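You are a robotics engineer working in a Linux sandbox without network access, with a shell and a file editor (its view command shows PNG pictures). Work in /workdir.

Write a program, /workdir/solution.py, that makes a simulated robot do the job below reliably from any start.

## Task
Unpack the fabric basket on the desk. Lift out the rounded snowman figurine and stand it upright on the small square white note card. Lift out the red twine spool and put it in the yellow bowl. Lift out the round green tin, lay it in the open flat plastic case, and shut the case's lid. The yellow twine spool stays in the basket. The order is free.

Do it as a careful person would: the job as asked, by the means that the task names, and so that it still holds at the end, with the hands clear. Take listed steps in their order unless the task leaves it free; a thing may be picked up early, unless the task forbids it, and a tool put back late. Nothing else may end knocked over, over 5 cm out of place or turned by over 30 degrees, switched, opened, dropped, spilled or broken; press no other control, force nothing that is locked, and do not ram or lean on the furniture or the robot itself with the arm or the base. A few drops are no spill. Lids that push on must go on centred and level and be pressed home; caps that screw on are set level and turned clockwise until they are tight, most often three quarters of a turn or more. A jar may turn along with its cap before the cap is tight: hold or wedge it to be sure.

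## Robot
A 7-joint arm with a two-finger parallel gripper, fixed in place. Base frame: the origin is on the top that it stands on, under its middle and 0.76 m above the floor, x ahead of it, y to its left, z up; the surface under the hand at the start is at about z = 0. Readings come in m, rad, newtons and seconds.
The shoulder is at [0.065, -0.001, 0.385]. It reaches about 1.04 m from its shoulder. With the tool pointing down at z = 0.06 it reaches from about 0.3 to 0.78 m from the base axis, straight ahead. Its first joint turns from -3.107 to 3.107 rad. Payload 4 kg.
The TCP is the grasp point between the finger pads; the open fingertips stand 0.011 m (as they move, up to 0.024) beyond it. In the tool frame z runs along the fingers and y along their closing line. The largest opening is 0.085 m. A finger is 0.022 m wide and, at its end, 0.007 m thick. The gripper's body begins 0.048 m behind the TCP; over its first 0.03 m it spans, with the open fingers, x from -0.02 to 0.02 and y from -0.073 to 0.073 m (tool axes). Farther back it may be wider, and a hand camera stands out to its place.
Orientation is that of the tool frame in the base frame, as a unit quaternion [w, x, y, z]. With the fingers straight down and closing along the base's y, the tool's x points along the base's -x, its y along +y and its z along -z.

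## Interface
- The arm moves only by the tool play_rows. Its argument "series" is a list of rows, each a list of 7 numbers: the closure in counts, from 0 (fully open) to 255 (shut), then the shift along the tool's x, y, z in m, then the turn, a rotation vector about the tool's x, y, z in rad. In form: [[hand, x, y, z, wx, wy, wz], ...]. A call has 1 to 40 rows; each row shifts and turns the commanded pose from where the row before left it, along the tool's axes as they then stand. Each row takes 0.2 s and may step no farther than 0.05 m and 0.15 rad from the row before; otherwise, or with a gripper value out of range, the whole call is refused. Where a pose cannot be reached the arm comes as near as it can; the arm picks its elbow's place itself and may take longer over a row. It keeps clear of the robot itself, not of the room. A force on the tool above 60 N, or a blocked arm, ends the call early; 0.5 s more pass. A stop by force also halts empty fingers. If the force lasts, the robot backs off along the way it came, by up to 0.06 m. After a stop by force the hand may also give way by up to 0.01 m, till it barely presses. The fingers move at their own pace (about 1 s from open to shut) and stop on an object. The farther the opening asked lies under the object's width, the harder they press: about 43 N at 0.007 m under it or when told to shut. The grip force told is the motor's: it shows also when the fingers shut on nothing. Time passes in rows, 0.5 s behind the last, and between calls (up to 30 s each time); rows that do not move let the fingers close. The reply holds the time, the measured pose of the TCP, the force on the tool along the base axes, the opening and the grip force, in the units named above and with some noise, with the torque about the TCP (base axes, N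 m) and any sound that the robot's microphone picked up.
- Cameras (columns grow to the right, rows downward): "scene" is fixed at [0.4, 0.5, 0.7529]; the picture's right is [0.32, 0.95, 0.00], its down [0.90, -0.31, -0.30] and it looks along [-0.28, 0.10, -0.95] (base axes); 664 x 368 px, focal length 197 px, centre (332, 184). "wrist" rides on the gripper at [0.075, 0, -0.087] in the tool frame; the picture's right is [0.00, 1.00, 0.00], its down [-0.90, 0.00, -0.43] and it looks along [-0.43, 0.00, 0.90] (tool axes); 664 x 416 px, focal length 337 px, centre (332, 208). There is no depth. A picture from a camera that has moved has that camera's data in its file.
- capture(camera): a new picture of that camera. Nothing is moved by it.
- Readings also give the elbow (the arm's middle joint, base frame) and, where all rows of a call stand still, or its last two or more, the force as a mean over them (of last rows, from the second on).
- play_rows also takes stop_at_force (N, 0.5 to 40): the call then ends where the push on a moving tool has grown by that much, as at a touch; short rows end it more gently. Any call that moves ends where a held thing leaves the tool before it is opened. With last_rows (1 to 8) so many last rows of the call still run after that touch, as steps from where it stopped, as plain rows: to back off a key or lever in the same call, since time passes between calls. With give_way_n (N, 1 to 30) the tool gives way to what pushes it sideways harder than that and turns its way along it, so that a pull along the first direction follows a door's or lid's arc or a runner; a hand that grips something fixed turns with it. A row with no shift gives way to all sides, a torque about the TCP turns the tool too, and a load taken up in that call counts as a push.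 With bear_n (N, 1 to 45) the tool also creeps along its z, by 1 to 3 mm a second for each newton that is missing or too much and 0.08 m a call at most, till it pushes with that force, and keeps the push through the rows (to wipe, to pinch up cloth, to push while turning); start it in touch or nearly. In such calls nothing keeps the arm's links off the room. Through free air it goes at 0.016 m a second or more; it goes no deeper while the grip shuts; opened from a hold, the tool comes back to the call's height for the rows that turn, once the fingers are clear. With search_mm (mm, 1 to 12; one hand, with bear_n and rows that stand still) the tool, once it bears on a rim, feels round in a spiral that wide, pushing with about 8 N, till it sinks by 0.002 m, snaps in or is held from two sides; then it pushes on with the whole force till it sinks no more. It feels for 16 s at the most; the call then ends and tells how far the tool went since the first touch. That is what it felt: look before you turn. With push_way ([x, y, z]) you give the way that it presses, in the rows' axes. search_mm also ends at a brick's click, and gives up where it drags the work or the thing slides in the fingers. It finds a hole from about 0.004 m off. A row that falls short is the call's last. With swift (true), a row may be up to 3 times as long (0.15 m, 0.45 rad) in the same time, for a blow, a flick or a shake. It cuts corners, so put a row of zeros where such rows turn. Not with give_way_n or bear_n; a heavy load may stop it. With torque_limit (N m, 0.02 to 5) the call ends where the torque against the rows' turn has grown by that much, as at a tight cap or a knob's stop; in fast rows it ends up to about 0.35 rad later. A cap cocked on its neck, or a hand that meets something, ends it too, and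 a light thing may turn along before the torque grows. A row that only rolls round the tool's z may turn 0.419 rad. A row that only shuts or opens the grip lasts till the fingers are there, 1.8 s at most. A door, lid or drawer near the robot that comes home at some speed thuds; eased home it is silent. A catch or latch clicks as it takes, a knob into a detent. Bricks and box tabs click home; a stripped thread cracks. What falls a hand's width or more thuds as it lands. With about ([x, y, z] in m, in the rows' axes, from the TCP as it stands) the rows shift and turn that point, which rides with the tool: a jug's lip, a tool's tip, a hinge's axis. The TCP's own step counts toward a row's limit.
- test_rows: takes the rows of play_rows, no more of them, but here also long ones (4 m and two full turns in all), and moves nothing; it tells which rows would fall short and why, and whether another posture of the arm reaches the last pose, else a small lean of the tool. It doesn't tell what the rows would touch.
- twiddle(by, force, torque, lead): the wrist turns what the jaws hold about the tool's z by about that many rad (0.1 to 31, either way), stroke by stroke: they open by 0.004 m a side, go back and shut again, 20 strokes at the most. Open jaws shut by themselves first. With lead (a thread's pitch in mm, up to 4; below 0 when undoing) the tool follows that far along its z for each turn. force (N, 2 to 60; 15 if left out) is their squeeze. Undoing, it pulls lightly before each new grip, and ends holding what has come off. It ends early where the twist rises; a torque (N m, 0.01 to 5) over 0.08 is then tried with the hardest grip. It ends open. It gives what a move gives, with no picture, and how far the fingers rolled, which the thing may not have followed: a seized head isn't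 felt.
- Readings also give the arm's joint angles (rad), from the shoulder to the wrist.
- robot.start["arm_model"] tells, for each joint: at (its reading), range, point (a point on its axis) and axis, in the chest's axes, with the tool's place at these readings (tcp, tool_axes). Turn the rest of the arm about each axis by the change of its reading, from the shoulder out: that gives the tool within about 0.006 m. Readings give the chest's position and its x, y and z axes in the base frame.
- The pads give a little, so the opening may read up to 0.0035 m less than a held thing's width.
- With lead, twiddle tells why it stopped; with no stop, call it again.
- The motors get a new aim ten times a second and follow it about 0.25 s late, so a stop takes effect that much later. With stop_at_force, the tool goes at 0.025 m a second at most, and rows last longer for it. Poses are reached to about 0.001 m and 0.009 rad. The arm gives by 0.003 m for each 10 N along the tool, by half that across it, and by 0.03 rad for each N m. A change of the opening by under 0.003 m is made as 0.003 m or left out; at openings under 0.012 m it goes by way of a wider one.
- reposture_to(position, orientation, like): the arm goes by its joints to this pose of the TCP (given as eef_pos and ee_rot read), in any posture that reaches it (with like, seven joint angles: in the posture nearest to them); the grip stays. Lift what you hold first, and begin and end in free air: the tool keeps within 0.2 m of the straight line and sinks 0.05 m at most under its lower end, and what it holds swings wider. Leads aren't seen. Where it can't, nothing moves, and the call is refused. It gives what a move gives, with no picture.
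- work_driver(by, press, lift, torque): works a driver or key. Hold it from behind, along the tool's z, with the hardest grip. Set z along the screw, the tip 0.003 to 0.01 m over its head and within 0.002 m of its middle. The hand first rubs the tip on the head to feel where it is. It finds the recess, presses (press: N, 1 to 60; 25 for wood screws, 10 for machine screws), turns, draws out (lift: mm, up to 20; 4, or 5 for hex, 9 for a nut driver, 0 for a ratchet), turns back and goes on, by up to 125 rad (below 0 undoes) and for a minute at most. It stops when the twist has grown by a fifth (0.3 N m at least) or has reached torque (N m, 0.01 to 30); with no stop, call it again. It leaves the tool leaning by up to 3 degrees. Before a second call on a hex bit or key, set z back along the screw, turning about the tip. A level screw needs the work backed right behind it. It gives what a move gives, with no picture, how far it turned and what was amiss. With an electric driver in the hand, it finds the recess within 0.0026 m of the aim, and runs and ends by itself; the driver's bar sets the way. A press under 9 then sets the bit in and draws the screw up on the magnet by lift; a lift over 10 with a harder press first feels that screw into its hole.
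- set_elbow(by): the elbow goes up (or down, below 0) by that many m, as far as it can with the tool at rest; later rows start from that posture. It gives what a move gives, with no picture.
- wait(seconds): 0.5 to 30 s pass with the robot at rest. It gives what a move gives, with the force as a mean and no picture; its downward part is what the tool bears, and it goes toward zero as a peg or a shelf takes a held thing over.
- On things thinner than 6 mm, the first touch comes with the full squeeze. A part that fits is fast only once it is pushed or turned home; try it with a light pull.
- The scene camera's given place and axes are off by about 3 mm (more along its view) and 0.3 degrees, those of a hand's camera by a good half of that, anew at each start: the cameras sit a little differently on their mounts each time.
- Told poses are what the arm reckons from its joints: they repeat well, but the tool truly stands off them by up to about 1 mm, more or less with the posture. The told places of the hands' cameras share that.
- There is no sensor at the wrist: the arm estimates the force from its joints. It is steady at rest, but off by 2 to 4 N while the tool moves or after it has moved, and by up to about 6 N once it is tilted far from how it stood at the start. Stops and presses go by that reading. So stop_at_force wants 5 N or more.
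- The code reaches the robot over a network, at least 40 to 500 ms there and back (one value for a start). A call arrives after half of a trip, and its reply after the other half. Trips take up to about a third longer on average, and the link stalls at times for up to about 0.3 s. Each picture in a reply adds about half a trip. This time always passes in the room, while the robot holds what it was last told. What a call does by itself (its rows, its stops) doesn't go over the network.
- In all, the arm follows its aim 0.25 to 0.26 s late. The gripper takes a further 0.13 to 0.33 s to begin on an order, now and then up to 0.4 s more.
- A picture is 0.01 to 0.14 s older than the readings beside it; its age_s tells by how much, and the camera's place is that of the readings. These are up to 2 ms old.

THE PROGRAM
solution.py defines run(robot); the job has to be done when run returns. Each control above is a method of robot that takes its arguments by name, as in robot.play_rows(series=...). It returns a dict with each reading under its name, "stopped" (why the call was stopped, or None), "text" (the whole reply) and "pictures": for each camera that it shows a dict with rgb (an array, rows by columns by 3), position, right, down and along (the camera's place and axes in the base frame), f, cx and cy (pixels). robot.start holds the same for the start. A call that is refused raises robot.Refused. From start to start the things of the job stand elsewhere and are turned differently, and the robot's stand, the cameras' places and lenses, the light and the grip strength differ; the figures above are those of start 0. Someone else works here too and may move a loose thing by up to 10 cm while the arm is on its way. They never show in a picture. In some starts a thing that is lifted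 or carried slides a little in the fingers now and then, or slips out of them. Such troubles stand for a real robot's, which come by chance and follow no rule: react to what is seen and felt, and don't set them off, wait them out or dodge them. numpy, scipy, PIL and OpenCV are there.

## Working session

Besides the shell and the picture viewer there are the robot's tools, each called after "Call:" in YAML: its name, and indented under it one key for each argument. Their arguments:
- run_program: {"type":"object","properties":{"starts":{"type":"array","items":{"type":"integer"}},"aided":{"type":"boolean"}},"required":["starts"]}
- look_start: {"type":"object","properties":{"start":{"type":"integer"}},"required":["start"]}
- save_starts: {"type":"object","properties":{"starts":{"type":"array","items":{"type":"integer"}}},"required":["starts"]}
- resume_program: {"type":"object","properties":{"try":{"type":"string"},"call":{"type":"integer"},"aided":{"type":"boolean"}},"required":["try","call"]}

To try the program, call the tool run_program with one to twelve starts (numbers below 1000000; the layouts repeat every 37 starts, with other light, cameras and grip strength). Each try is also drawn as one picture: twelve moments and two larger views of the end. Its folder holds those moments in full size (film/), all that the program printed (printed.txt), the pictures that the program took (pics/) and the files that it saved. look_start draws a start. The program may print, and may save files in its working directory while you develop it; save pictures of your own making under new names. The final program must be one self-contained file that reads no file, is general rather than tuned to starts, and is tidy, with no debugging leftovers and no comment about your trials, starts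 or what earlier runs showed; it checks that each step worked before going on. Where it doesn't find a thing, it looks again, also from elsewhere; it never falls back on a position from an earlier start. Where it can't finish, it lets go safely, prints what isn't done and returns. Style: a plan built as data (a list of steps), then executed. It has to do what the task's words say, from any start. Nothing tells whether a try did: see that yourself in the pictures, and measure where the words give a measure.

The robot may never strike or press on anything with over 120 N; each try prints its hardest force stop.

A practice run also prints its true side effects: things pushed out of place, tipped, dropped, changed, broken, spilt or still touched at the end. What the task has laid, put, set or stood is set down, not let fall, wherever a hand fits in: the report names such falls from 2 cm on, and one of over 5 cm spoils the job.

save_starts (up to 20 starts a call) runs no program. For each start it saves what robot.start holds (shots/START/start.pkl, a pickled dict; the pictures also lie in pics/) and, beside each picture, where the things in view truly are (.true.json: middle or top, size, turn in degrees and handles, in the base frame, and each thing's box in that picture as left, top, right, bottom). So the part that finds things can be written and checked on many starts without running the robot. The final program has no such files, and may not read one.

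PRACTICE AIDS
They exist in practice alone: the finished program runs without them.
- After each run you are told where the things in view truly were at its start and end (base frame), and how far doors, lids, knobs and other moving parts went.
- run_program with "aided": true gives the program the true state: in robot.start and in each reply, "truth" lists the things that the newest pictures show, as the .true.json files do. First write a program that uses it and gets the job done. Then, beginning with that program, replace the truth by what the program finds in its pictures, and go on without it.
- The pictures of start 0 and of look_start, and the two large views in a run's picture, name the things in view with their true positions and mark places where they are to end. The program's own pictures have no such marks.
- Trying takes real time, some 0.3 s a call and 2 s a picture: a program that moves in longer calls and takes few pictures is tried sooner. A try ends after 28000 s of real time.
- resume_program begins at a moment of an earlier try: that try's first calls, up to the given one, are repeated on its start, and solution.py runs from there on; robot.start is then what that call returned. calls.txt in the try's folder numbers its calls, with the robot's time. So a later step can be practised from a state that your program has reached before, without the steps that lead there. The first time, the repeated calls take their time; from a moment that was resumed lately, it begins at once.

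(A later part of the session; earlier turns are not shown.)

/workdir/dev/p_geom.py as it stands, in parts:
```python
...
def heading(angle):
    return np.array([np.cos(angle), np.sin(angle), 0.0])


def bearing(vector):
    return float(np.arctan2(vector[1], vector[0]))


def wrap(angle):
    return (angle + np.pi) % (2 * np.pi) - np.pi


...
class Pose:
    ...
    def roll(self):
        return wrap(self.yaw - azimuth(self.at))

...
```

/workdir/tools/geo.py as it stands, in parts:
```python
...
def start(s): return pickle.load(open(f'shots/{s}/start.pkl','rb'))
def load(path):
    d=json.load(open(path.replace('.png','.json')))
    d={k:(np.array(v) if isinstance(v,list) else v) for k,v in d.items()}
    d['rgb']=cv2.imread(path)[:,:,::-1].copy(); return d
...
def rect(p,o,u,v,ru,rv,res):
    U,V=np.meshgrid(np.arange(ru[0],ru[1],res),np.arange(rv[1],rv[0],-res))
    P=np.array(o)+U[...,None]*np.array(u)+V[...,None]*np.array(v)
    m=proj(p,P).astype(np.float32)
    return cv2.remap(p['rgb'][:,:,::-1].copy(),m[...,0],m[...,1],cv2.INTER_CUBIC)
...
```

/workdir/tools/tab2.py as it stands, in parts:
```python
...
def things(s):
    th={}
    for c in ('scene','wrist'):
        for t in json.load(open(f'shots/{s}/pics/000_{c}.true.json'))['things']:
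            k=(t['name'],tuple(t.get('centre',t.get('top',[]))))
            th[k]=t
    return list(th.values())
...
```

```bash
cd /workdir && for f in tools/*; do echo "== $f"; cat $f; done 2>/dev/null | head -220
```

```text
== tools/geo.py
import pickle,cv2,numpy as np,json,glob
def start(s): return pickle.load(open(f'shots/{s}/start.pkl','rb'))
def load(path):
    d=json.load(open(path.replace('.png','.json')))
    d={k:(np.array(v) if isinstance(v,list) else v) for k,v in d.items()}
    d['rgb']=cv2.imread(path)[:,:,::-1].copy(); return d
def proj(p,P):
    Q=np.asarray(P,float)-p['position']
    z=Q@p['along']
    return np.stack([p['cx']+p['f']*(Q@p['right'])/z-0.5,p['cy']+p['f']*(Q@p['down'])/z-0.5],-1)
def rect(p,o,u,v,ru,rv,res):
    U,V=np.meshgrid(np.arange(ru[0],ru[1],res),np.arange(rv[1],rv[0],-res))
    P=np.array(o)+U[...,None]*np.array(u)+V[...,None]*np.array(v)
    m=proj(p,P).astype(np.float32)
    return cv2.remap(p['rgb'][:,:,::-1].copy(),m[...,0],m[...,1],cv2.INTER_CUBIC)
def grid(im,ru,rv,res,step=0.01,lab=2):
    im=im.copy(); o=im.copy()
    for k in range(int(np.ceil(ru[0]/step)),int(ru[1]/step)+1):
        x=int(round((k*step-ru[0])/res)); cv2.line(o,(x,0),(x,im.shape[0]),(255,255,0),1)
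        if k%lab==0: cv2.putText(im,'%d'%round(k*step*1000),(x,12),0,0.4,(255,0,255),1);cv2.putText(o,'%d'%round(k*step*1000),(x,12),0,0.4,(255,0,255),1)
    for k in range(int(np.ceil(rv[0]/step)),int(rv[1]/step)+1):
        y=int(round((rv[1]-k*step)/res)); cv2.line(o,(0,y),(im.shape[1],y),(255,255,0),1)
        if k%lab==0: cv2.putText(im,'%d'%round(k*step*1000),(0,y),0,0.4,(255,0,255),1);cv2.putText(o,'%d'%round(k*step*1000),(0,y),0,0.4,(255,0,255),1)
    return cv2.addWeighted(im,0.7,o,0.3,0)
def gam(im,g=0.6): return (255*(im/255.)**g).astype(np.uint8)
== tools/mont.py
import pickle, numpy as np, cv2
for c in ('scene','wrist'):
  for part in range(4):
    ims=[]
    for s in range(part*12,min(37,part*12+12)):
        d=pickle.load(open(f'shots/{s}/start.pkl','rb'))
        im=d['pictures'][c]['rgb'][:,:,::-1].copy()
        im=cv2.resize(im,(664,400))
        cv2.putText(im,str(s),(5,25),0,0.9,(0,255,0),2)
        ims.append(im)
    while len(ims)%3: ims.append(np.zeros_like(ims[0]))
    cv2.imwrite(f'view/m_{c}_{part}.jpg',np.vstack([np.hstack(ims[i:i+3]) for i in range(0,len(ims),3)]))
== tools/mv.py
import pickle,sys,glob,numpy as np
for d in sorted(sum([glob.glob('runs/'+g) for g in sys.argv[1].split(',')],[])):
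    last={}; print('==',d)
    for e in pickle.load(open(d+'/pics.pkl','rb')):
        for t in e['truth'] or []:
            if 'centre' not in t or t['name'] in ('pocket folder','grey curtain','project case lid'): continue
            c=np.array(t['centre']); L=last.setdefault(t['name'],[])
            if t['name']=='twine spool' and len(L)<2 and all(np.linalg.norm(c-l)>0.05 for l in L) or not L: L.append(c); continue
            i=int(np.argmin([np.linalg.norm(c-l) for l in L])) if t['name']=='twine spool' and min(np.linalg.norm(c-l) for l in L)<0.02 else int(np.argmax([l[1] for l in L]))
            if np.linalg.norm(c-L[i])>0.0025:
                held=e['state']['grip_force']>5 and np.linalg.norm(c-e['state']['eef_pos'])<0.07
                if not held and not e['tag'].startswith('placed0'): print('  ',e['n'],e['tag'],t['name'],L[i],'->',c,t.get('tilt'))
                L[i]=c
== tools/ps.py
import sys,pickle,cv2,numpy as np,re,glob
def sheet(items,out='view/s.jpg',cols=3,scale=1.0):
    ims=[]
    for lab,im in items:
        c=np.zeros((416,664,3),np.uint8); c[:im.shape[0],:im.shape[1]]=im[:416,:664,::-1]
        cv2.putText(c,lab,(5,24),0,0.8,(255,0,255),2); ims.append(c)
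    while len(ims)%cols: ims.append(np.zeros_like(ims[0]))
    M=np.vstack([np.hstack(ims[i:i+cols]) for i in range(0,len(ims),cols)])
    cv2.imwrite(out,cv2.resize(M,None,fx=scale,fy=scale,interpolation=cv2.INTER_AREA),[1,90])
if __name__=='__main__':
    items=[]
    for d in sorted(sum([glob.glob('runs/'+g) for g in sys.argv[1].split(',')],[])):
        for e in pickle.load(open(d+'/pics.pkl','rb')):
            lab='%s %d %s %s'%(d.split('start')[1],e['n'],e['tag'],e['cam'])
            if re.search(sys.argv[2],lab): items.append((lab.replace(' wrist',''),e['pic']['rgb']))
    print(len(items))
    sheet(items[:36],cols=int(sys.argv[3]) if len(sys.argv)>3 else 4,scale=float(sys.argv[4]) if len(sys.argv)>4 else 0.6)
== tools/sheet.py
import sys,glob,cv2,numpy as np,os
def sheet(files,out,cols=3,scale=1.0):
    ims=[]
    for f in files:
        im=cv2.imread(f); c=np.zeros((416,664,3),np.uint8); c[:im.shape[0],:im.shape[1]]=im[:416,:664]
        cv2.putText(c,os.path.basename(f)[:-4],(5,20),0,0.6,(255,0,255),2); ims.append(c)
    while len(ims)%cols: ims.append(np.zeros_like(ims[0]))
    M=np.vstack([np.hstack(ims[i:i+cols]) for i in range(0,len(ims),cols)])
    cv2.imwrite(out,cv2.resize(M,None,fx=scale,fy=scale,interpolation=cv2.INTER_AREA),[1,90])
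if __name__=='__main__':
    fs=sorted(glob.glob(sys.argv[1]))
    if len(sys.argv)>2 and sys.argv[2]!='all': fs=eval('[fs[i] for i in %s]'%sys.argv[2])
    sheet(fs,'view/s.jpg',int(sys.argv[3]) if len(sys.argv)>3 else 3,float(sys.argv[4]) if len(sys.argv)>4 else 1.0)
== tools/tab.py
import pickle, json, numpy as np
for s in range(37):
    d=pickle.load(open(f'shots/{s}/start.pkl','rb'))
    th={}
    for c in ('scene','wrist'):
        for t in json.load(open(f'shots/{s}/pics/000_{c}.true.json'))['things']:
            k=(t['name'],tuple(t.get('centre',t.get('top',[]))))
            th[k]=t
    p=d['pictures']
    print('==',s,'eef',d['eef_pos'],d['ee_rot'],'q',d['joint angles'],'j1',d['arm_model']['point'][0],'chest',d['chest position'])
    print('   scene',p['scene']['position'],p['scene']['along'],p['scene']['f'],p['scene']['rgb'].shape,'wrist f',p['wrist']['f'],p['wrist']['rgb'].shape, np.round(p['wrist']['position']-d['eef_pos'],4),p['wrist']['along'])
    for k in sorted(th):
        t=th[k]
        if 'curtain' in k[0]: continue
        print('   ',{a:b for a,b in t.items() if a not in('box','moves','shut_open')}.values())
== tools/tab2.py
import pickle, json, numpy as np
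def things(s):
    th={}
    for c in ('scene','wrist'):
        for t in json.load(open(f'shots/{s}/pics/000_{c}.true.json'))['things']:
            k=(t['name'],tuple(t.get('centre',t.get('top',[]))))
            th[k]=t
    return list(th.values())
if __name__=='__main__':
  names=set()
  for s in range(37):
    d=pickle.load(open(f'shots/{s}/start.pkl','rb'))
    T=things(s)
    g=lambda n:[t for t in T if t['name']==n]
    names|={t['name'] for t in T}
    sn=np.array(g('snowman figurine')[0]['centre'][:2])
    rel=lambda p:np.round(np.array(p[:2])-sn,3).tolist()
    case=[t for t in g('project case') if 'top' in t]
    lid=g('project case lid')
    print(s,'sn',sn,'tin',[rel(t['centre']) for t in g('ring tin')],'card',[rel(t['centre']) for t in g('note card')],'bowl',[rel(t['centre']) for t in g('glazed bowl')],'case',[(t['top'][:2],rel(t['top']),t['yaw']) for t in case],'lid',[(t['now'],t['axis'][:2]) for t in lid], 'eef',np.round(d['eef_pos'],2))
  print(names)
== tools/tr.sh
#!/bin/bash
for d in runs/$1; do echo "== $d"; grep -v capture $d/trace.txt | sed 's/the force on the tool changed[^|]*/FORCE/; s/mean force: [^|]*//' | { if [ -z "$3" ]; then sed 's/ q=\[[^]]*\]//'; else cat; fi; } | grep -E "$2" | cut -c1-230; done
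```

```bash
cd /workdir && python3 tools/ps.py '009_*' '(v1 wrist|v2|case1|bowl|card)' 5 0.55
```

```text
20
```

View /workdir/view/s.jpg

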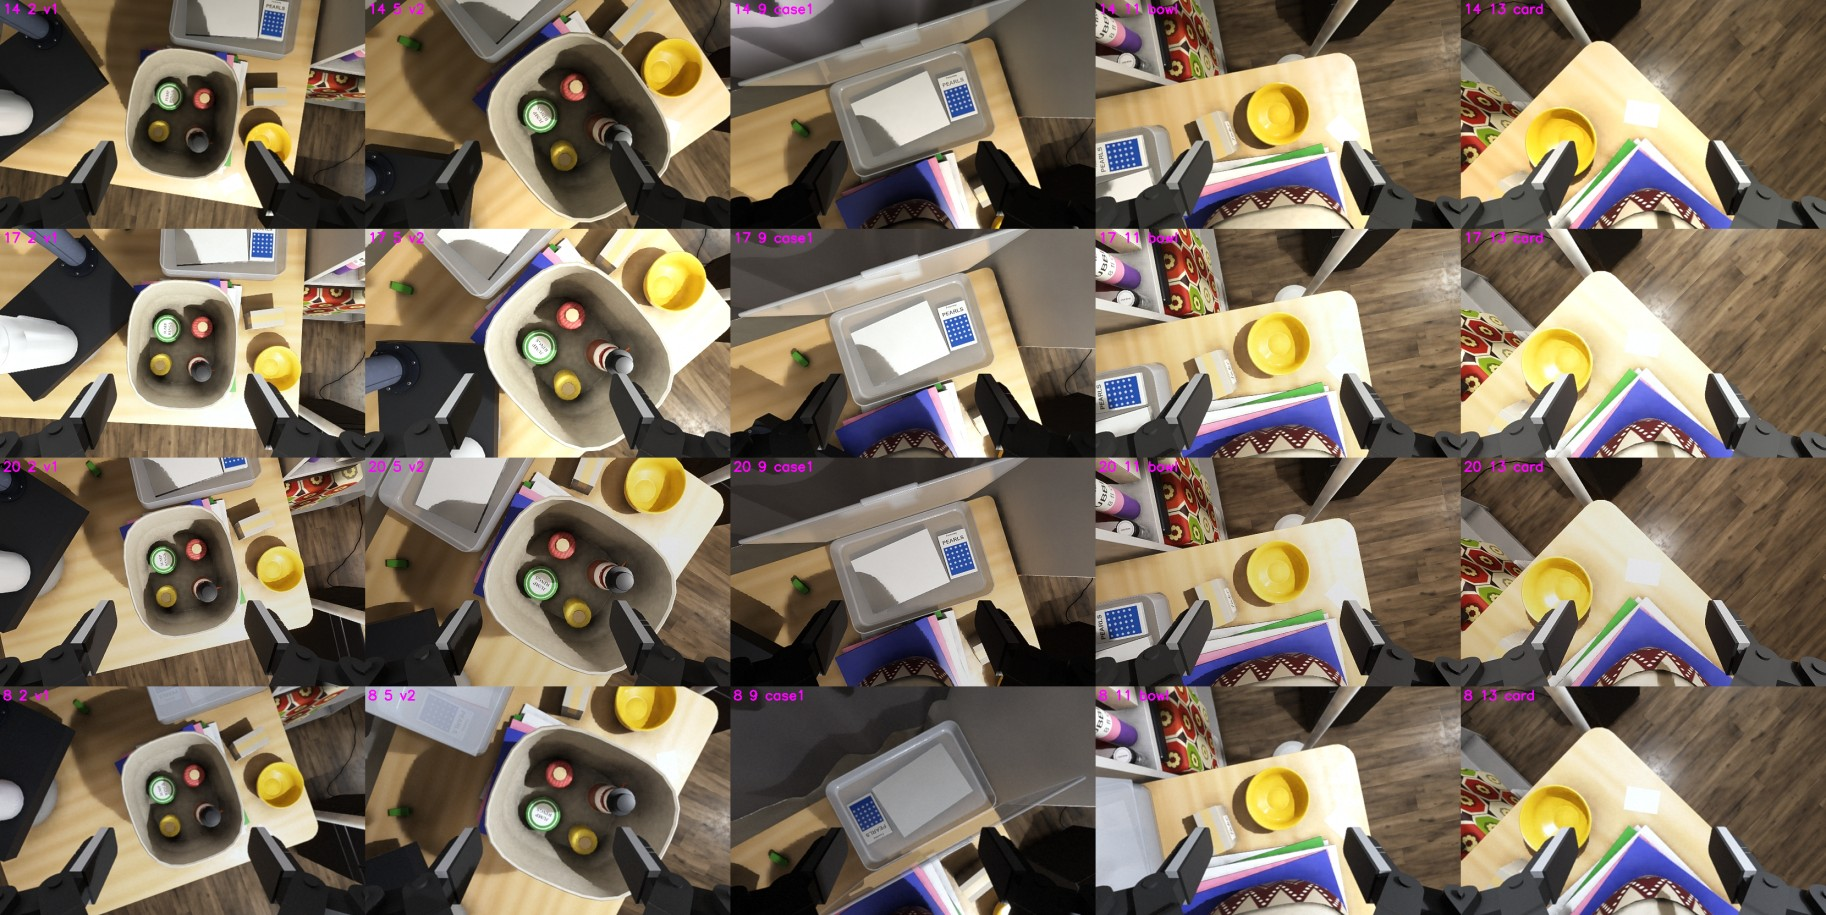

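View /workdir/view/m_wrist_0.jpg

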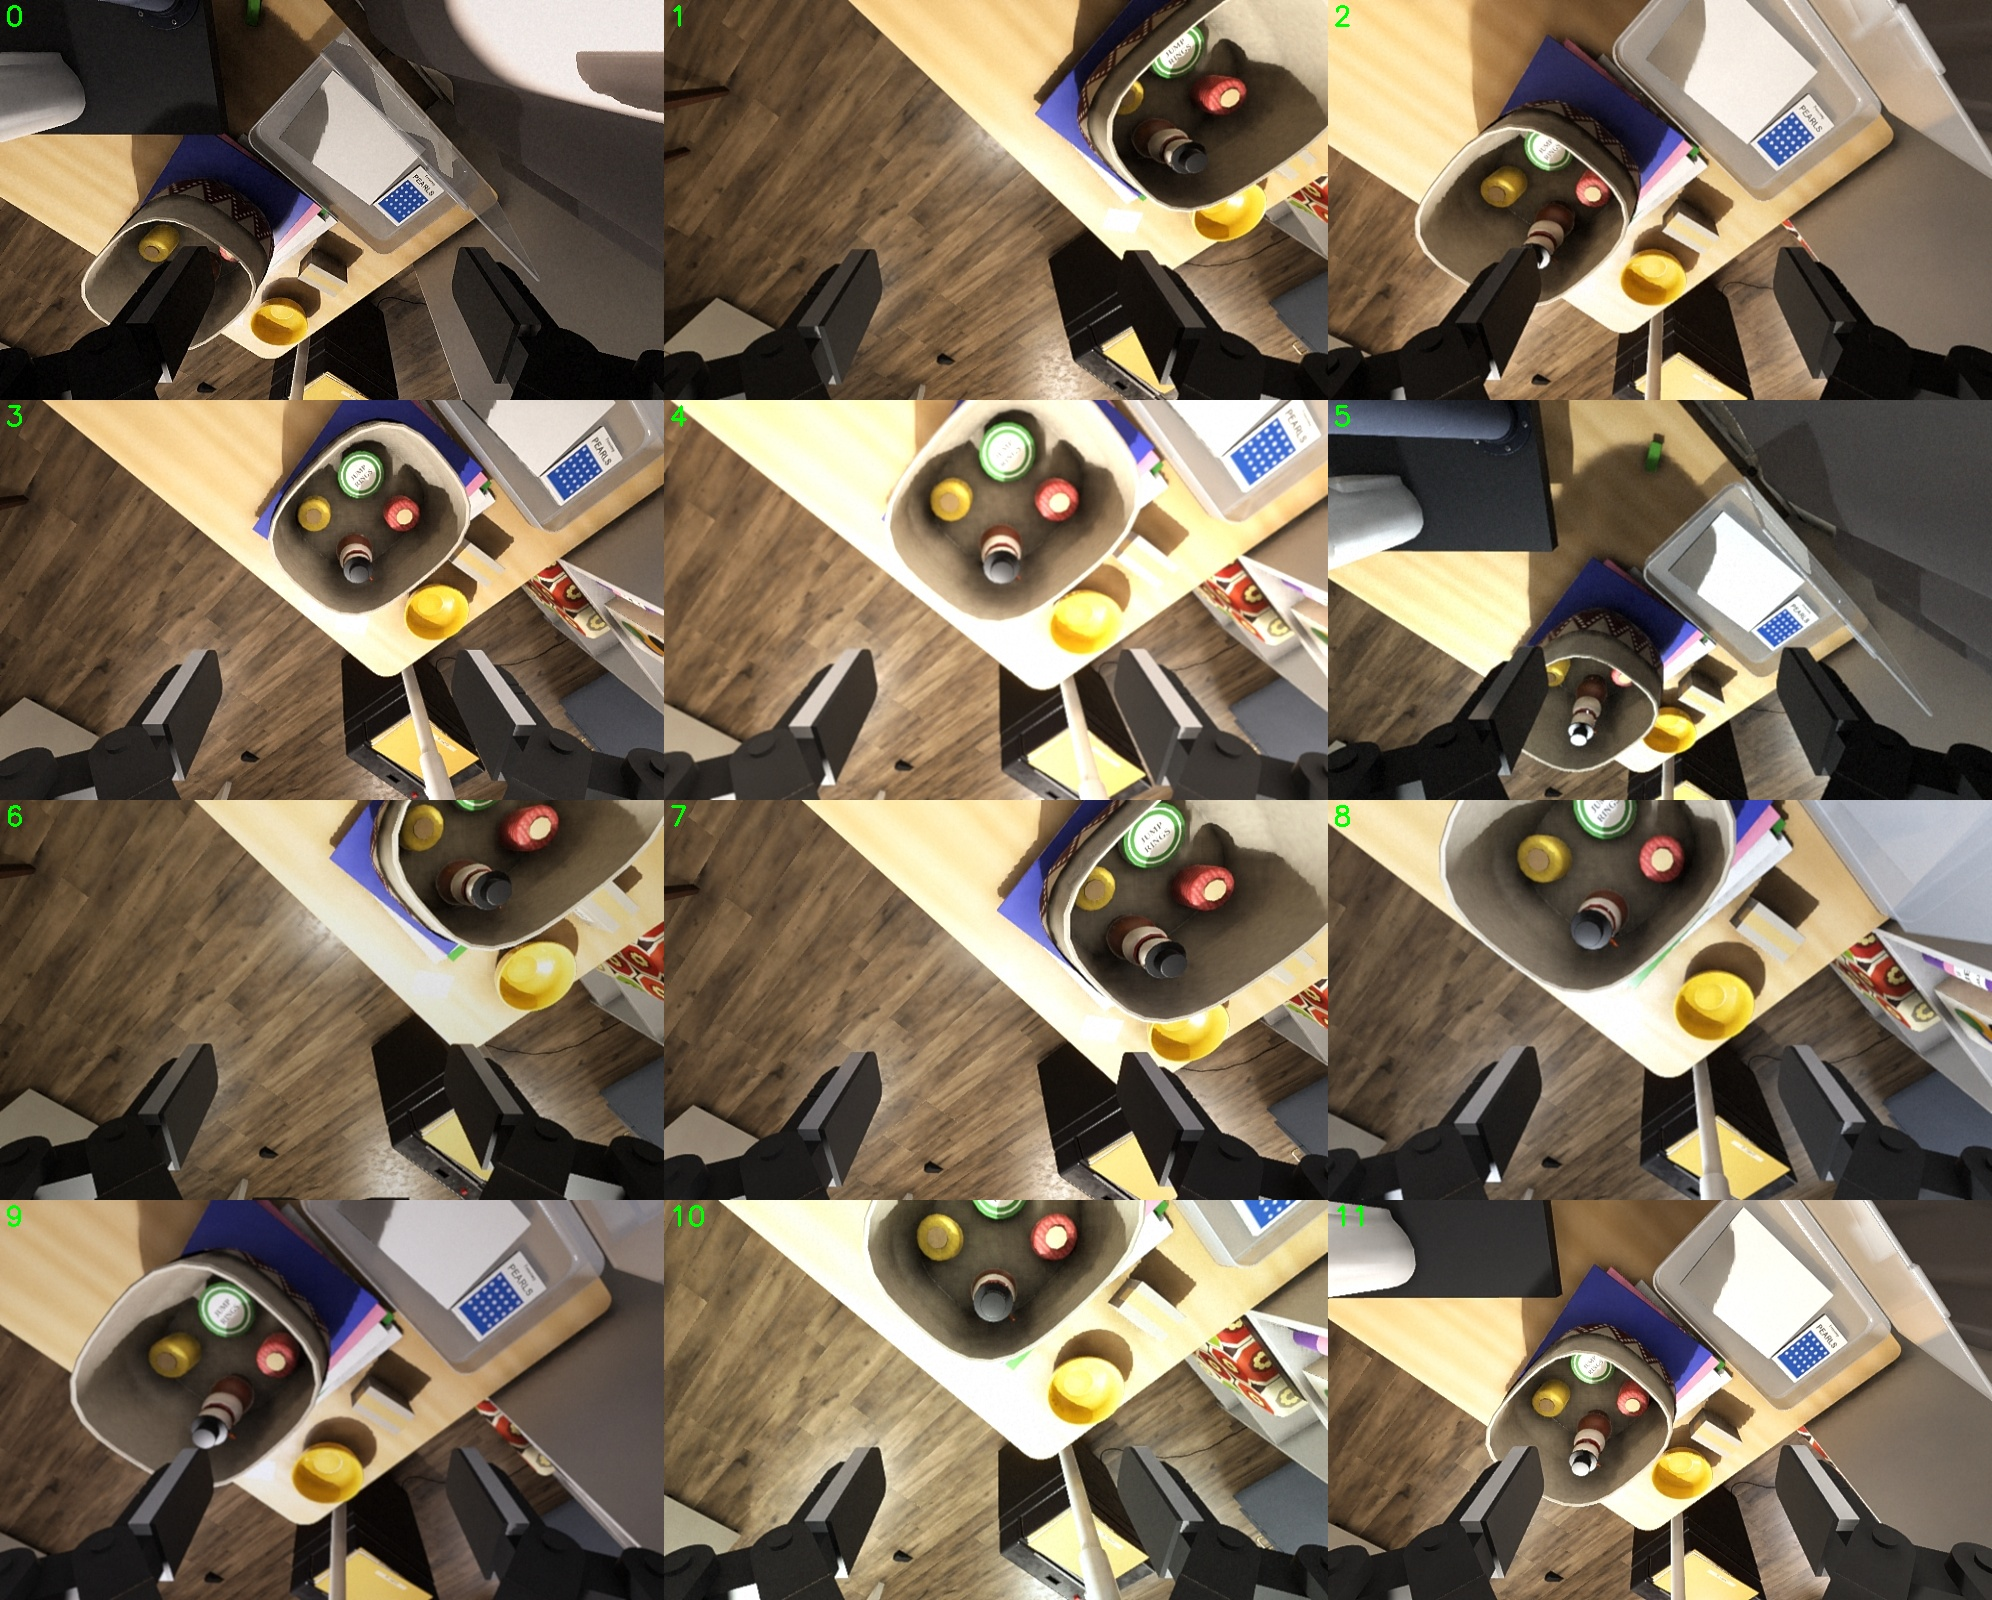

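View /workdir/view/m_scene_0.jpg

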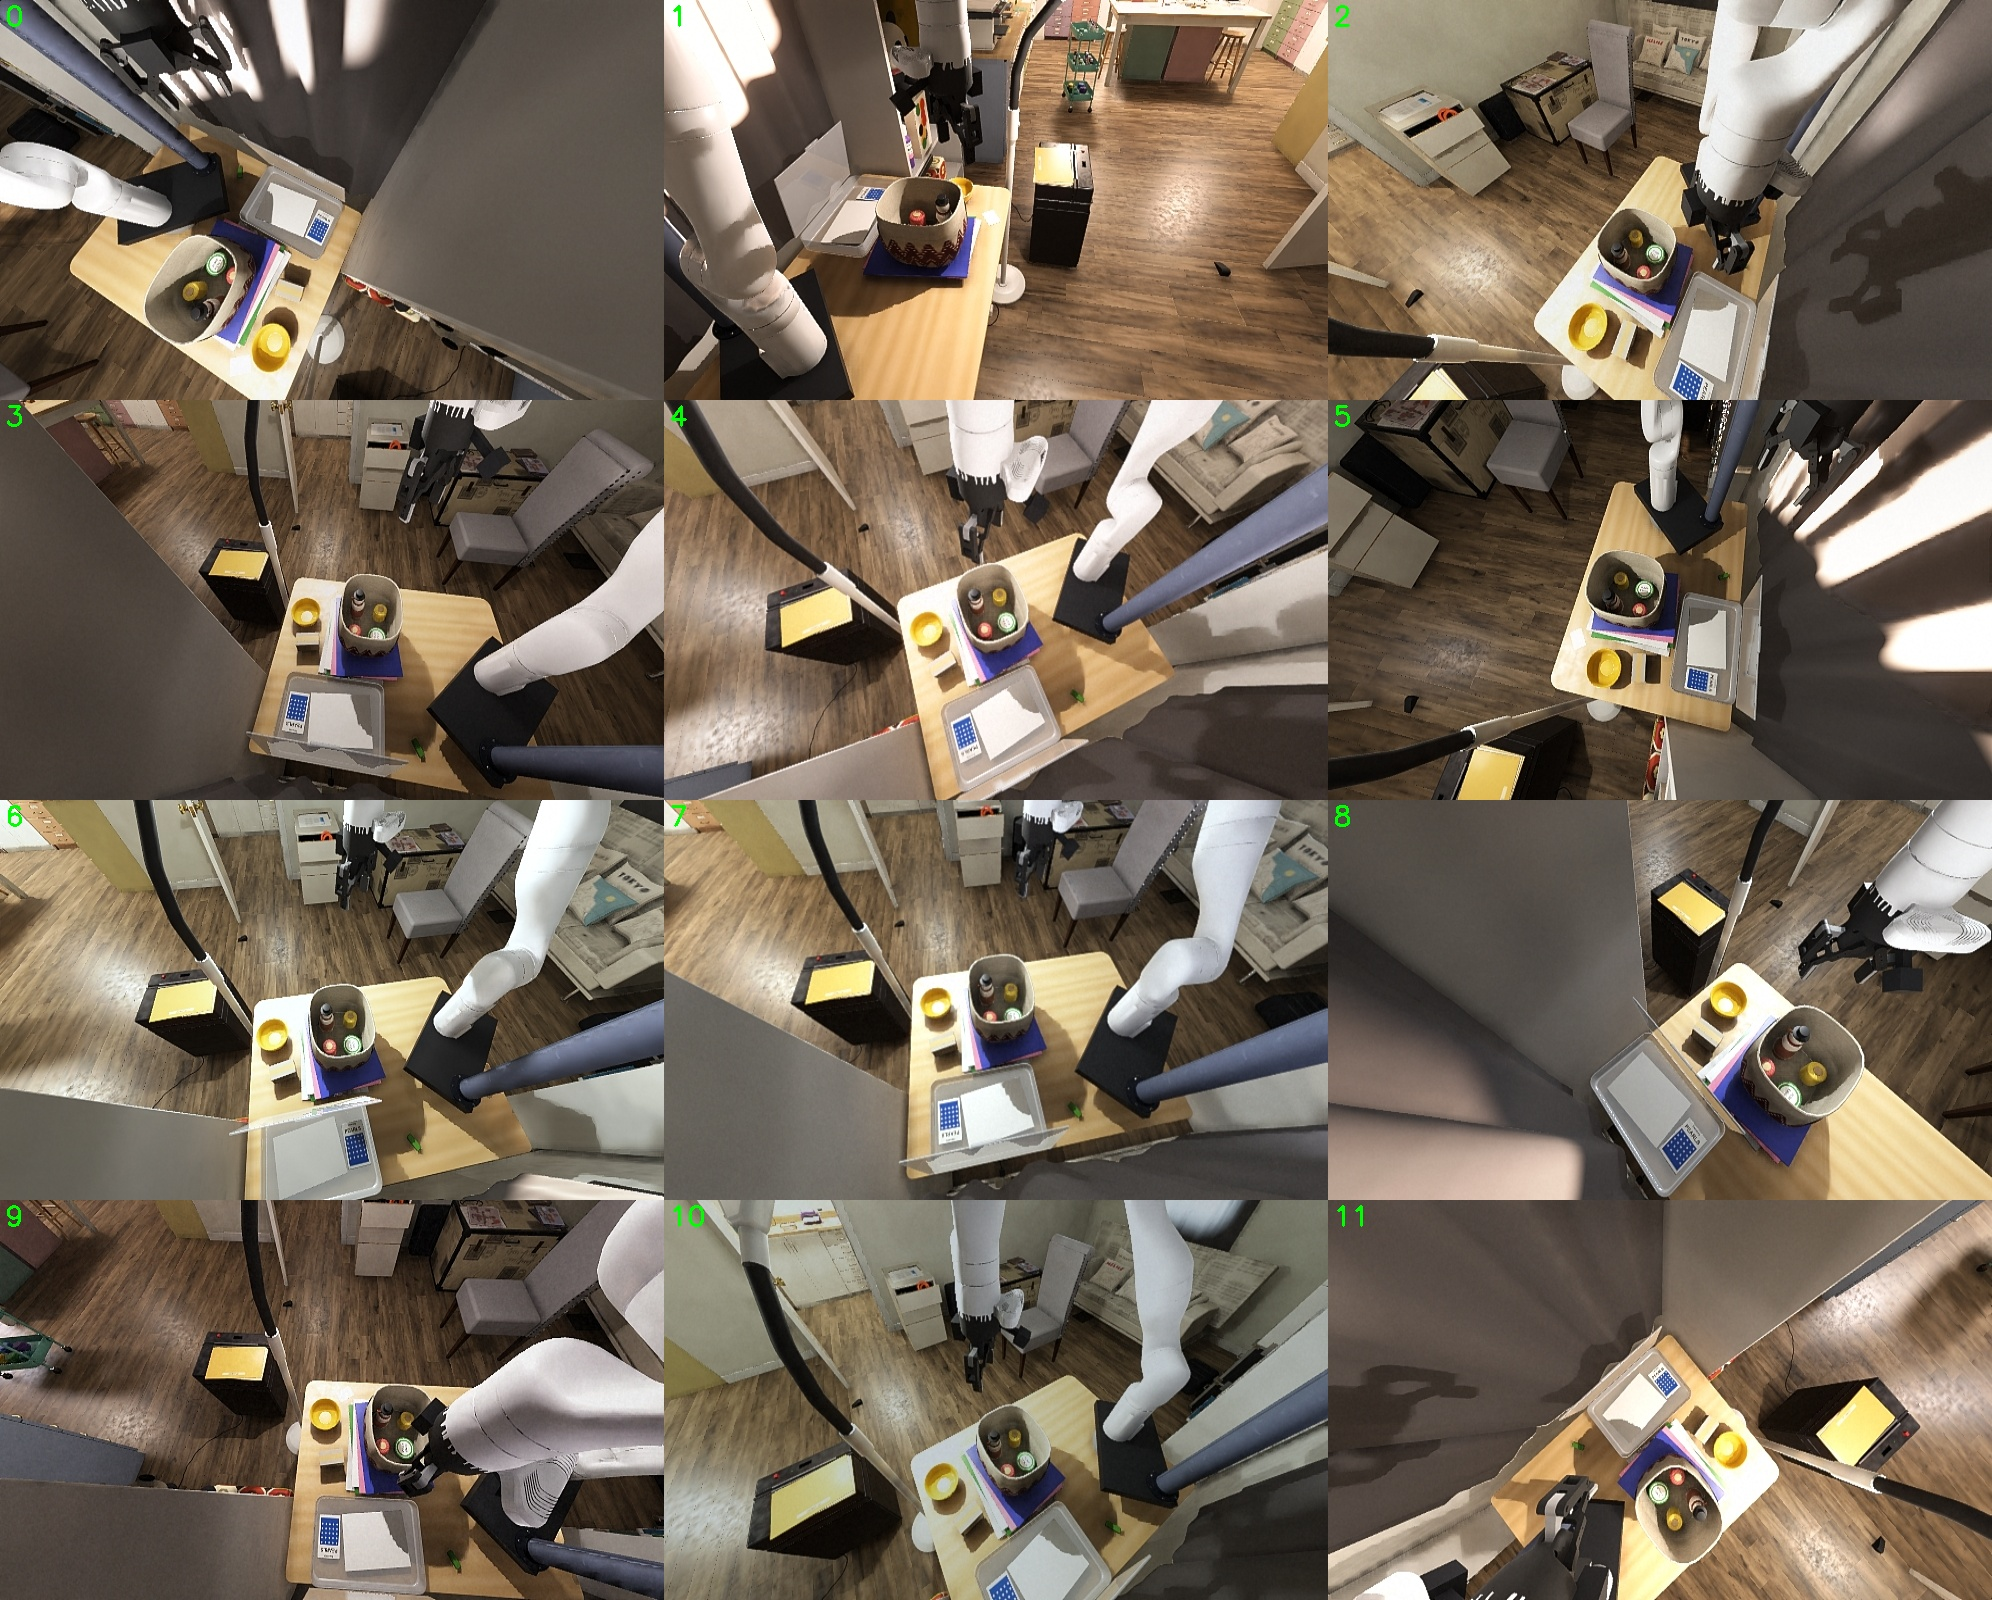

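```bash
cd /workdir && cat > tools/data.py <<'E'
import pickle,glob,re,numpy as np,sys
sys.path.insert(0,'/workdir/tools')
def entries(g,pat='.'):
    for d in sorted(sum([glob.glob('/workdir/runs/'+x) for x in g.split(',')],[])):
        try: L=pickle.load(open(d+'/pics.pkl','rb'))
        except Exception: continue
        for e in L:
            e['run']=d.split('/')[-1]; e['lab']='%s %d %s %s'%(d.split('start')[-1],e['n'],e['tag'],e['cam'])
            if re.search(pat,e['lab']): yield e
def tr(e,name): return [t for t in e['truth'] or [] if t['name']==name]
E
cat > /tmp/a.py <<'E'
import sys; sys.path.insert(0,'tools')
from data import *; from geo import *; import cv2
rows={}
for e in entries('009_*,008_*','(v2|bowl|card|held2 snow|held3 snow|v1 scene)'):
    t=tr(e,'note card')
    if not t: im=np.zeros((160,160,3),np.uint8)
    else: im=rect(e['pic'],t[0]['centre'],[1,0,0],[0,1,0],(-.08,.08),(-.08,.08),.001)[:160,:160]
    im2=np.clip((im.astype(int)-200)*4.6,0,255).astype(np.uint8)
    cv2.putText(im,e['lab'][:14],(2,12),0,0.4,(255,0,255),1)
    rows.setdefault(e['run'],[]).append(np.hstack([im,im2]))
n=min(len(r) for r in rows.values())
cv2.imwrite('view/s.jpg',np.vstack([np.hstack(r[:n]) for r in rows.values()]))
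E
python3 /tmp/a.py
```

```text
(no output)
```

View /workdir/view/s.jpg

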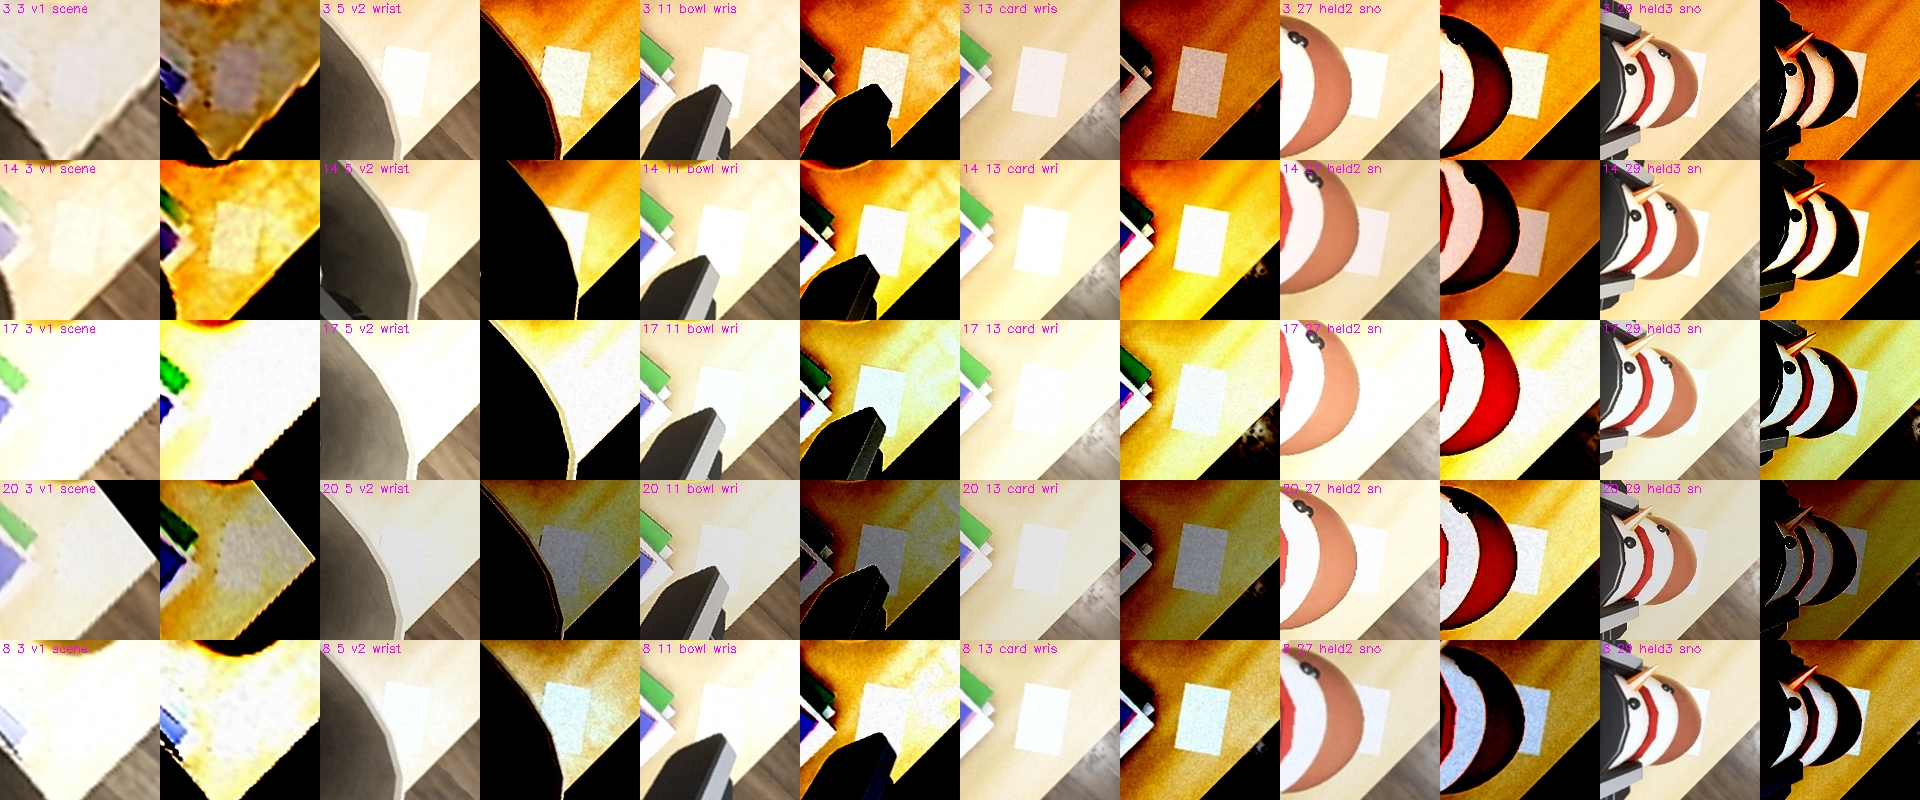

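```bash
cd /workdir && cat > /tmp/a.py <<'E'
import sys; sys.path.insert(0,'tools')
exec(open('dev/p_geom.py').read())
from data import *
for e in entries('009_*,008_*','(near|held3|v1 wr|case1|lid 40)'):
    s=e['state']; R=Rotation.from_quat(np.roll(s['ee_rot'],-1)).as_matrix(); x,y,z=R.T; yaw=bearing(y)+np.pi/2
    p=Pose(np.array(s['eef_pos']),yaw,float(np.arctan2(z@heading(yaw),-z[2])))
    print(e['lab'][:24].ljust(24),np.round(p.at,2),'yaw %4.0f pitch %3.0f roll %.2f'%(np.degrees(wrap(yaw)),np.degrees(p.pitch),p.roll),np.round(s['joint angles'],2))
s=pickle.load(open('shots/0/start.pkl','rb')); print(s['arm_model'])
E
python3 /tmp/a.py | tail -32; python3 tools/tab2.py | cut -c1-60 | awk '{print $3,$4}' | sort | uniq -c | sort -rn | head -30 | tr '\n' ';'
```

```text
14 66 near ring tin wris [0.24 0.32 0.11] yaw    6 pitch  -4 roll -0.96 [ 1.28  0.7   0.37  2.1  -0.62  0.51 -0.31]
14 75 held3 ring tin wri [0.15 0.59 0.1 ] yaw  -10 pitch  -4 roll -1.59 [ 1.62  1.05  0.5   1.26 -0.61  0.99 -1.16]
14 91 lid 40 wrist       [0.17 0.58 0.21] yaw  -44 pitch   1 roll -2.15 [ 1.72  0.9   0.69  1.25 -0.55  1.19 -1.78]
17 2 v1 wrist            [0.28 0.19 0.42] yaw  137 pitch  26 roll 1.67 [ 0.4   0.08  0.1   1.83 -0.39  1.48  2.19]
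17 9 case1 wrist         [0.13 0.46 0.35] yaw  117 pitch  25 roll 0.62 [ 1.19  0.23 -0.02  1.9  -0.47  0.76  1.14]
17 20 near snowman figur [0.31 0.2  0.2 ] yaw    6 pitch  12 roll -0.58 [ 1.08  0.34  0.32  2.38  0.09  0.28 -0.75]
17 29 held3 snowman figu [0.5  0.21 0.17] yaw  -10 pitch  12 roll -0.62 [ 0.8   0.65  0.4   1.88 -0.23  0.5  -0.47]
17 43 near red wrist     [0.26 0.26 0.13] yaw  -75 pitch -16 roll -2.24 [ 0.44  0.63 -0.34  2.38 -1.01  0.06 -1.  ]
17 52 held3 red wrist    [0.47 0.35 0.11] yaw  -30 pitch -16 roll -1.24 [ 0.63  0.96  0.1   1.37 -0.4   0.98 -0.83]
17 66 near ring tin wris [0.21 0.21 0.11] yaw    6 pitch  -8 roll -0.87 [ 0.82  0.61 -0.04  2.39 -0.31  0.25 -0.45]
17 81 near ring tin wris [0.21 0.21 0.11] yaw    6 pitch  -0 roll -0.87 [ 0.95  0.59 -0.02  2.48  0.13  0.07 -0.99]
17 90 held3 ring tin wri [0.12 0.48 0.1 ] yaw  -20 pitch   0 roll -1.80 [ 1.42  0.83 -0.05  1.71  0.08  0.6  -1.86]
17 106 lid 40 wrist      [0.13 0.47 0.21] yaw  -45 pitch   1 roll -2.20 [ 1.46  0.61  0.06  1.67 -0.02  0.87 -2.19]
20 2 v1 wrist            [0.41 0.19 0.42] yaw  122 pitch  25 roll 1.65 [ 0.12  0.31 -0.08  1.54 -0.39  1.47  2.02]
20 9 case1 wrist         [0.27 0.46 0.35] yaw  118 pitch  25 roll 0.91 [ 0.74  0.4  -0.22  1.66 -0.39  0.93  1.33]
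20 20 near snowman figur [0.45 0.2  0.2 ] yaw    6 pitch  12 roll -0.38 [ 0.91  0.53  0.51  2.04 -0.38  0.46 -0.06]
20 29 held3 snowman figu [0.64 0.21 0.17] yaw   -0 pitch  12 roll -0.35 [ 0.68  0.88  0.55  1.43 -0.49  0.78 -0.02]
20 43 near red wrist     [0.4  0.26 0.13] yaw  -90 pitch -16 roll -2.24 [ 0.98  0.77  0.72  2.1  -1.29  0.76 -0.88]
20 52 held3 red wrist    [0.61 0.35 0.11] yaw  -30 pitch -16 roll -1.10 [ 0.63  1.28  0.6   0.69 -0.79  1.48 -0.73]
20 66 near ring tin wris [0.34 0.21 0.11] yaw    9 pitch  -4 roll -0.49 [ 0.91  0.7   0.41  2.12 -0.61  0.51  0.14]
20 75 held3 ring tin wri [0.26 0.48 0.1 ] yaw  -20 pitch  -4 roll -1.54 [ 1.47  0.94  0.56  1.58 -0.72  0.85 -0.94]
20 91 lid 40 wrist       [0.27 0.47 0.21] yaw  -45 pitch   1 roll -1.93 [ 1.6   0.79  0.79  1.55 -0.59  1.07 -1.46]
8 2 v1 wrist             [0.44 0.15 0.42] yaw  115 pitch  25 roll 1.64 [-0.04  0.34 -0.14  1.5  -0.37  1.47  1.98]
8 9 case1 wrist          [0.34 0.49 0.35] yaw  106 pitch  26 roll 0.81 [ 0.7   0.49 -0.23  1.52 -0.33  0.9   1.15]
8 20 near snowman figuri [0.48 0.17 0.2 ] yaw    6 pitch  12 roll -0.28 [ 0.76  0.55  0.48  2.   -0.41  0.47  0.08]
8 29 held3 snowman figur [0.67 0.17 0.17] yaw   -0 pitch  12 roll -0.28 [ 0.57  0.91  0.52  1.34 -0.48  0.81  0.03]
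8 43 near red wrist      [0.43 0.23 0.13] yaw  -96 pitch -16 roll -2.22 [ 0.86  0.78  0.71  2.08 -1.28  0.76 -0.89]
8 52 held3 red wrist     [0.64 0.32 0.11] yaw  -30 pitch -16 roll -1.02 [ 0.51  1.34  0.55  0.52 -0.74  1.56 -0.74]
8 66 near ring tin wrist [0.38 0.18 0.11] yaw    6 pitch  -8 roll -0.40 [ 0.73  0.74  0.39  2.   -0.53  0.64  0.15]
8 75 held3 ring tin wris [0.32 0.53 0.1 ] yaw  100 pitch  -8 roll 0.63 [ 1.22  1.07  0.14  1.1  -0.05  1.08  0.62]
8 91 lid 40 wrist        [0.3  0.55 0.21] yaw  -46 pitch  -1 roll -1.96 [ 1.45  0.92  0.66  1.19 -0.56  1.2  -1.6 ]
{'at': [1.44618, 0.13334, -0.08325, 1.50011, 0.01152, 1.50919, 1.61268], 'range': [[-3.05433, 3.05433], [-2.19911, 2.19911], [-3.05433, 3.05433], [0.03491, 2.53073], [-3.05433, 3.05433], [-2.04204, 2.04204], [-3.05433, 3.05433]], 'point': [[0.06, 0.0, -0.1283], [0.0653, -0.0007, 0.0], [0.0751, 0.0263, 0.2085], [0.0722, 0.0543, 0.4171], [0.0745, 0.2624, 0.4042], [0.0787, 0.3681, 0.3977], [0.0786, 0.368, 0.2302]], 'axis': [[0.0, 0.0, 1.0], [-0.9922, 0.1243, 0.0], [-0.0165, -0.1319, -0.9911], [-0.9991, 0.0421, 0.0111], [-0.0413, -0.9972, 0.0621], [-0.9991, 0.0414, -0.0004], [-0.0004, 0.0006, 1.0]], 'slides': [False, False, False, False, False, False, False], 'tcp': [0.0786, 0.3679, 0.0882], 'tool_axes': [[-1.0, -0.0005, -0.0004], [-0.0005, 1.0, -0.0006], [0.0004, -0.0006, -1.0]]}
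     11 [0.424 0.24;      5 [0.495 0.17;      5 [0.46 0.205];      5 [0.354 0.24;      3 [0.389 0.276];      2 [0.389 0.205];      1 [0.46 0.134];      1 [0.424 0.17;      1 [0.389 0.134];      1 [0.354 0.311];      1 [0.354 0.17;      1 [0.318 0.205];      1 'fabric basket',;
```

```bash
cd /workdir && cat > /tmp/a.py <<'E'
import sys; sys.path.insert(0,'tools')
from tab2 import *
L={}
for s in range(37):
    T=things(s); g=lambda n:[t for t in T if t['name']==n]
    sn=np.array(g('snowman figurine')[0]['centre'][:2]); rel=lambda p:tuple(np.round(np.array(p[:2])-sn,3).tolist())
    d=pickle.load(open(f'shots/{s}/start.pkl','rb'))
    k=(tuple(np.round(sn,2).tolist()),tuple(rel(t['centre']) for t in g('glazed bowl')),tuple((rel(t['top']),t['yaw']) for t in g('project case') if 'top' in t))
    L.setdefault(k,[]).append(s)
for k in sorted(L): print(k,L[k])
E
python3 /tmp/a.py
```

```text
((0.32, 0.2), ((0.149, 0.149),), (((-0.21, 0.288), 45.0),)) [17]
((0.35, 0.17), ((0.148, 0.148),), (((-0.21, 0.287), 45.0),)) [12]
((0.35, 0.24), ((0.12, 0.155),), (((-0.21, 0.288), 45.0),)) [11]
((0.35, 0.24), ((0.148, 0.149),), ()) [28]
((0.35, 0.24), ((0.148, 0.149),), (((-0.21, 0.288), 45.0),)) [21, 25, 30]
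((0.35, 0.31), ((0.132, 0.14),), (((-0.21, 0.288), 45.0),)) [14]
((0.39, 0.13), ((0.157, 0.125),), (((-0.21, 0.288), 45.0),)) [0]
((0.39, 0.2), ((0.129, 0.156),), (((-0.21, 0.288), 45.0),)) [16]
((0.39, 0.2), ((0.148, 0.149),), (((-0.21, 0.288), 45.0),)) [18]
((0.39, 0.28), ((0.143, 0.137),), (((-0.21, 0.288), 45.0),)) [4]
((0.39, 0.28), ((0.148, 0.148),), (((-0.21, 0.288), 45.0),)) [19, 23]
((0.42, 0.17), ((0.149, 0.148),), (((-0.21, 0.287), 45.0),)) [13]
((0.42, 0.24), ((0.132, 0.151),), (((-0.21, 0.288), 45.0),)) [5]
((0.42, 0.24), ((0.149, 0.149),), ()) [26]
((0.42, 0.24), ((0.149, 0.149),), (((-0.21, 0.288), 45.0),)) [22, 29, 31, 32, 33, 34, 35, 36]
((0.42, 0.24), ((0.149, 0.149),), (((-0.203, 0.314), -134.0),)) [6]
((0.46, 0.13), ((0.148, 0.149),), ()) [15]
((0.46, 0.2), ((0.136, 0.152),), (((-0.21, 0.288), 45.0),)) [2]
((0.46, 0.2), ((0.148, 0.149),), (((-0.21, 0.288), 45.0),)) [20, 24, 27]
((0.46, 0.2), ((0.16, 0.132),), (((-0.21, 0.288), 45.0),)) [9]
((0.5, 0.17), ((0.132, 0.157),), (((-0.21, 0.287), 45.0),)) [3]
((0.5, 0.17), ((0.135, 0.159),), (((-0.21, 0.287), 45.0),)) [1]
((0.5, 0.17), ((0.148, 0.148),), (((-0.167, 0.357), -136.0),)) [8]
((0.5, 0.17), ((0.156, 0.12),), (((-0.21, 0.287), 45.0),)) [7]
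((0.5, 0.17), ((0.158, 0.138),), (((-0.21, 0.287), 45.0),)) [10]
```

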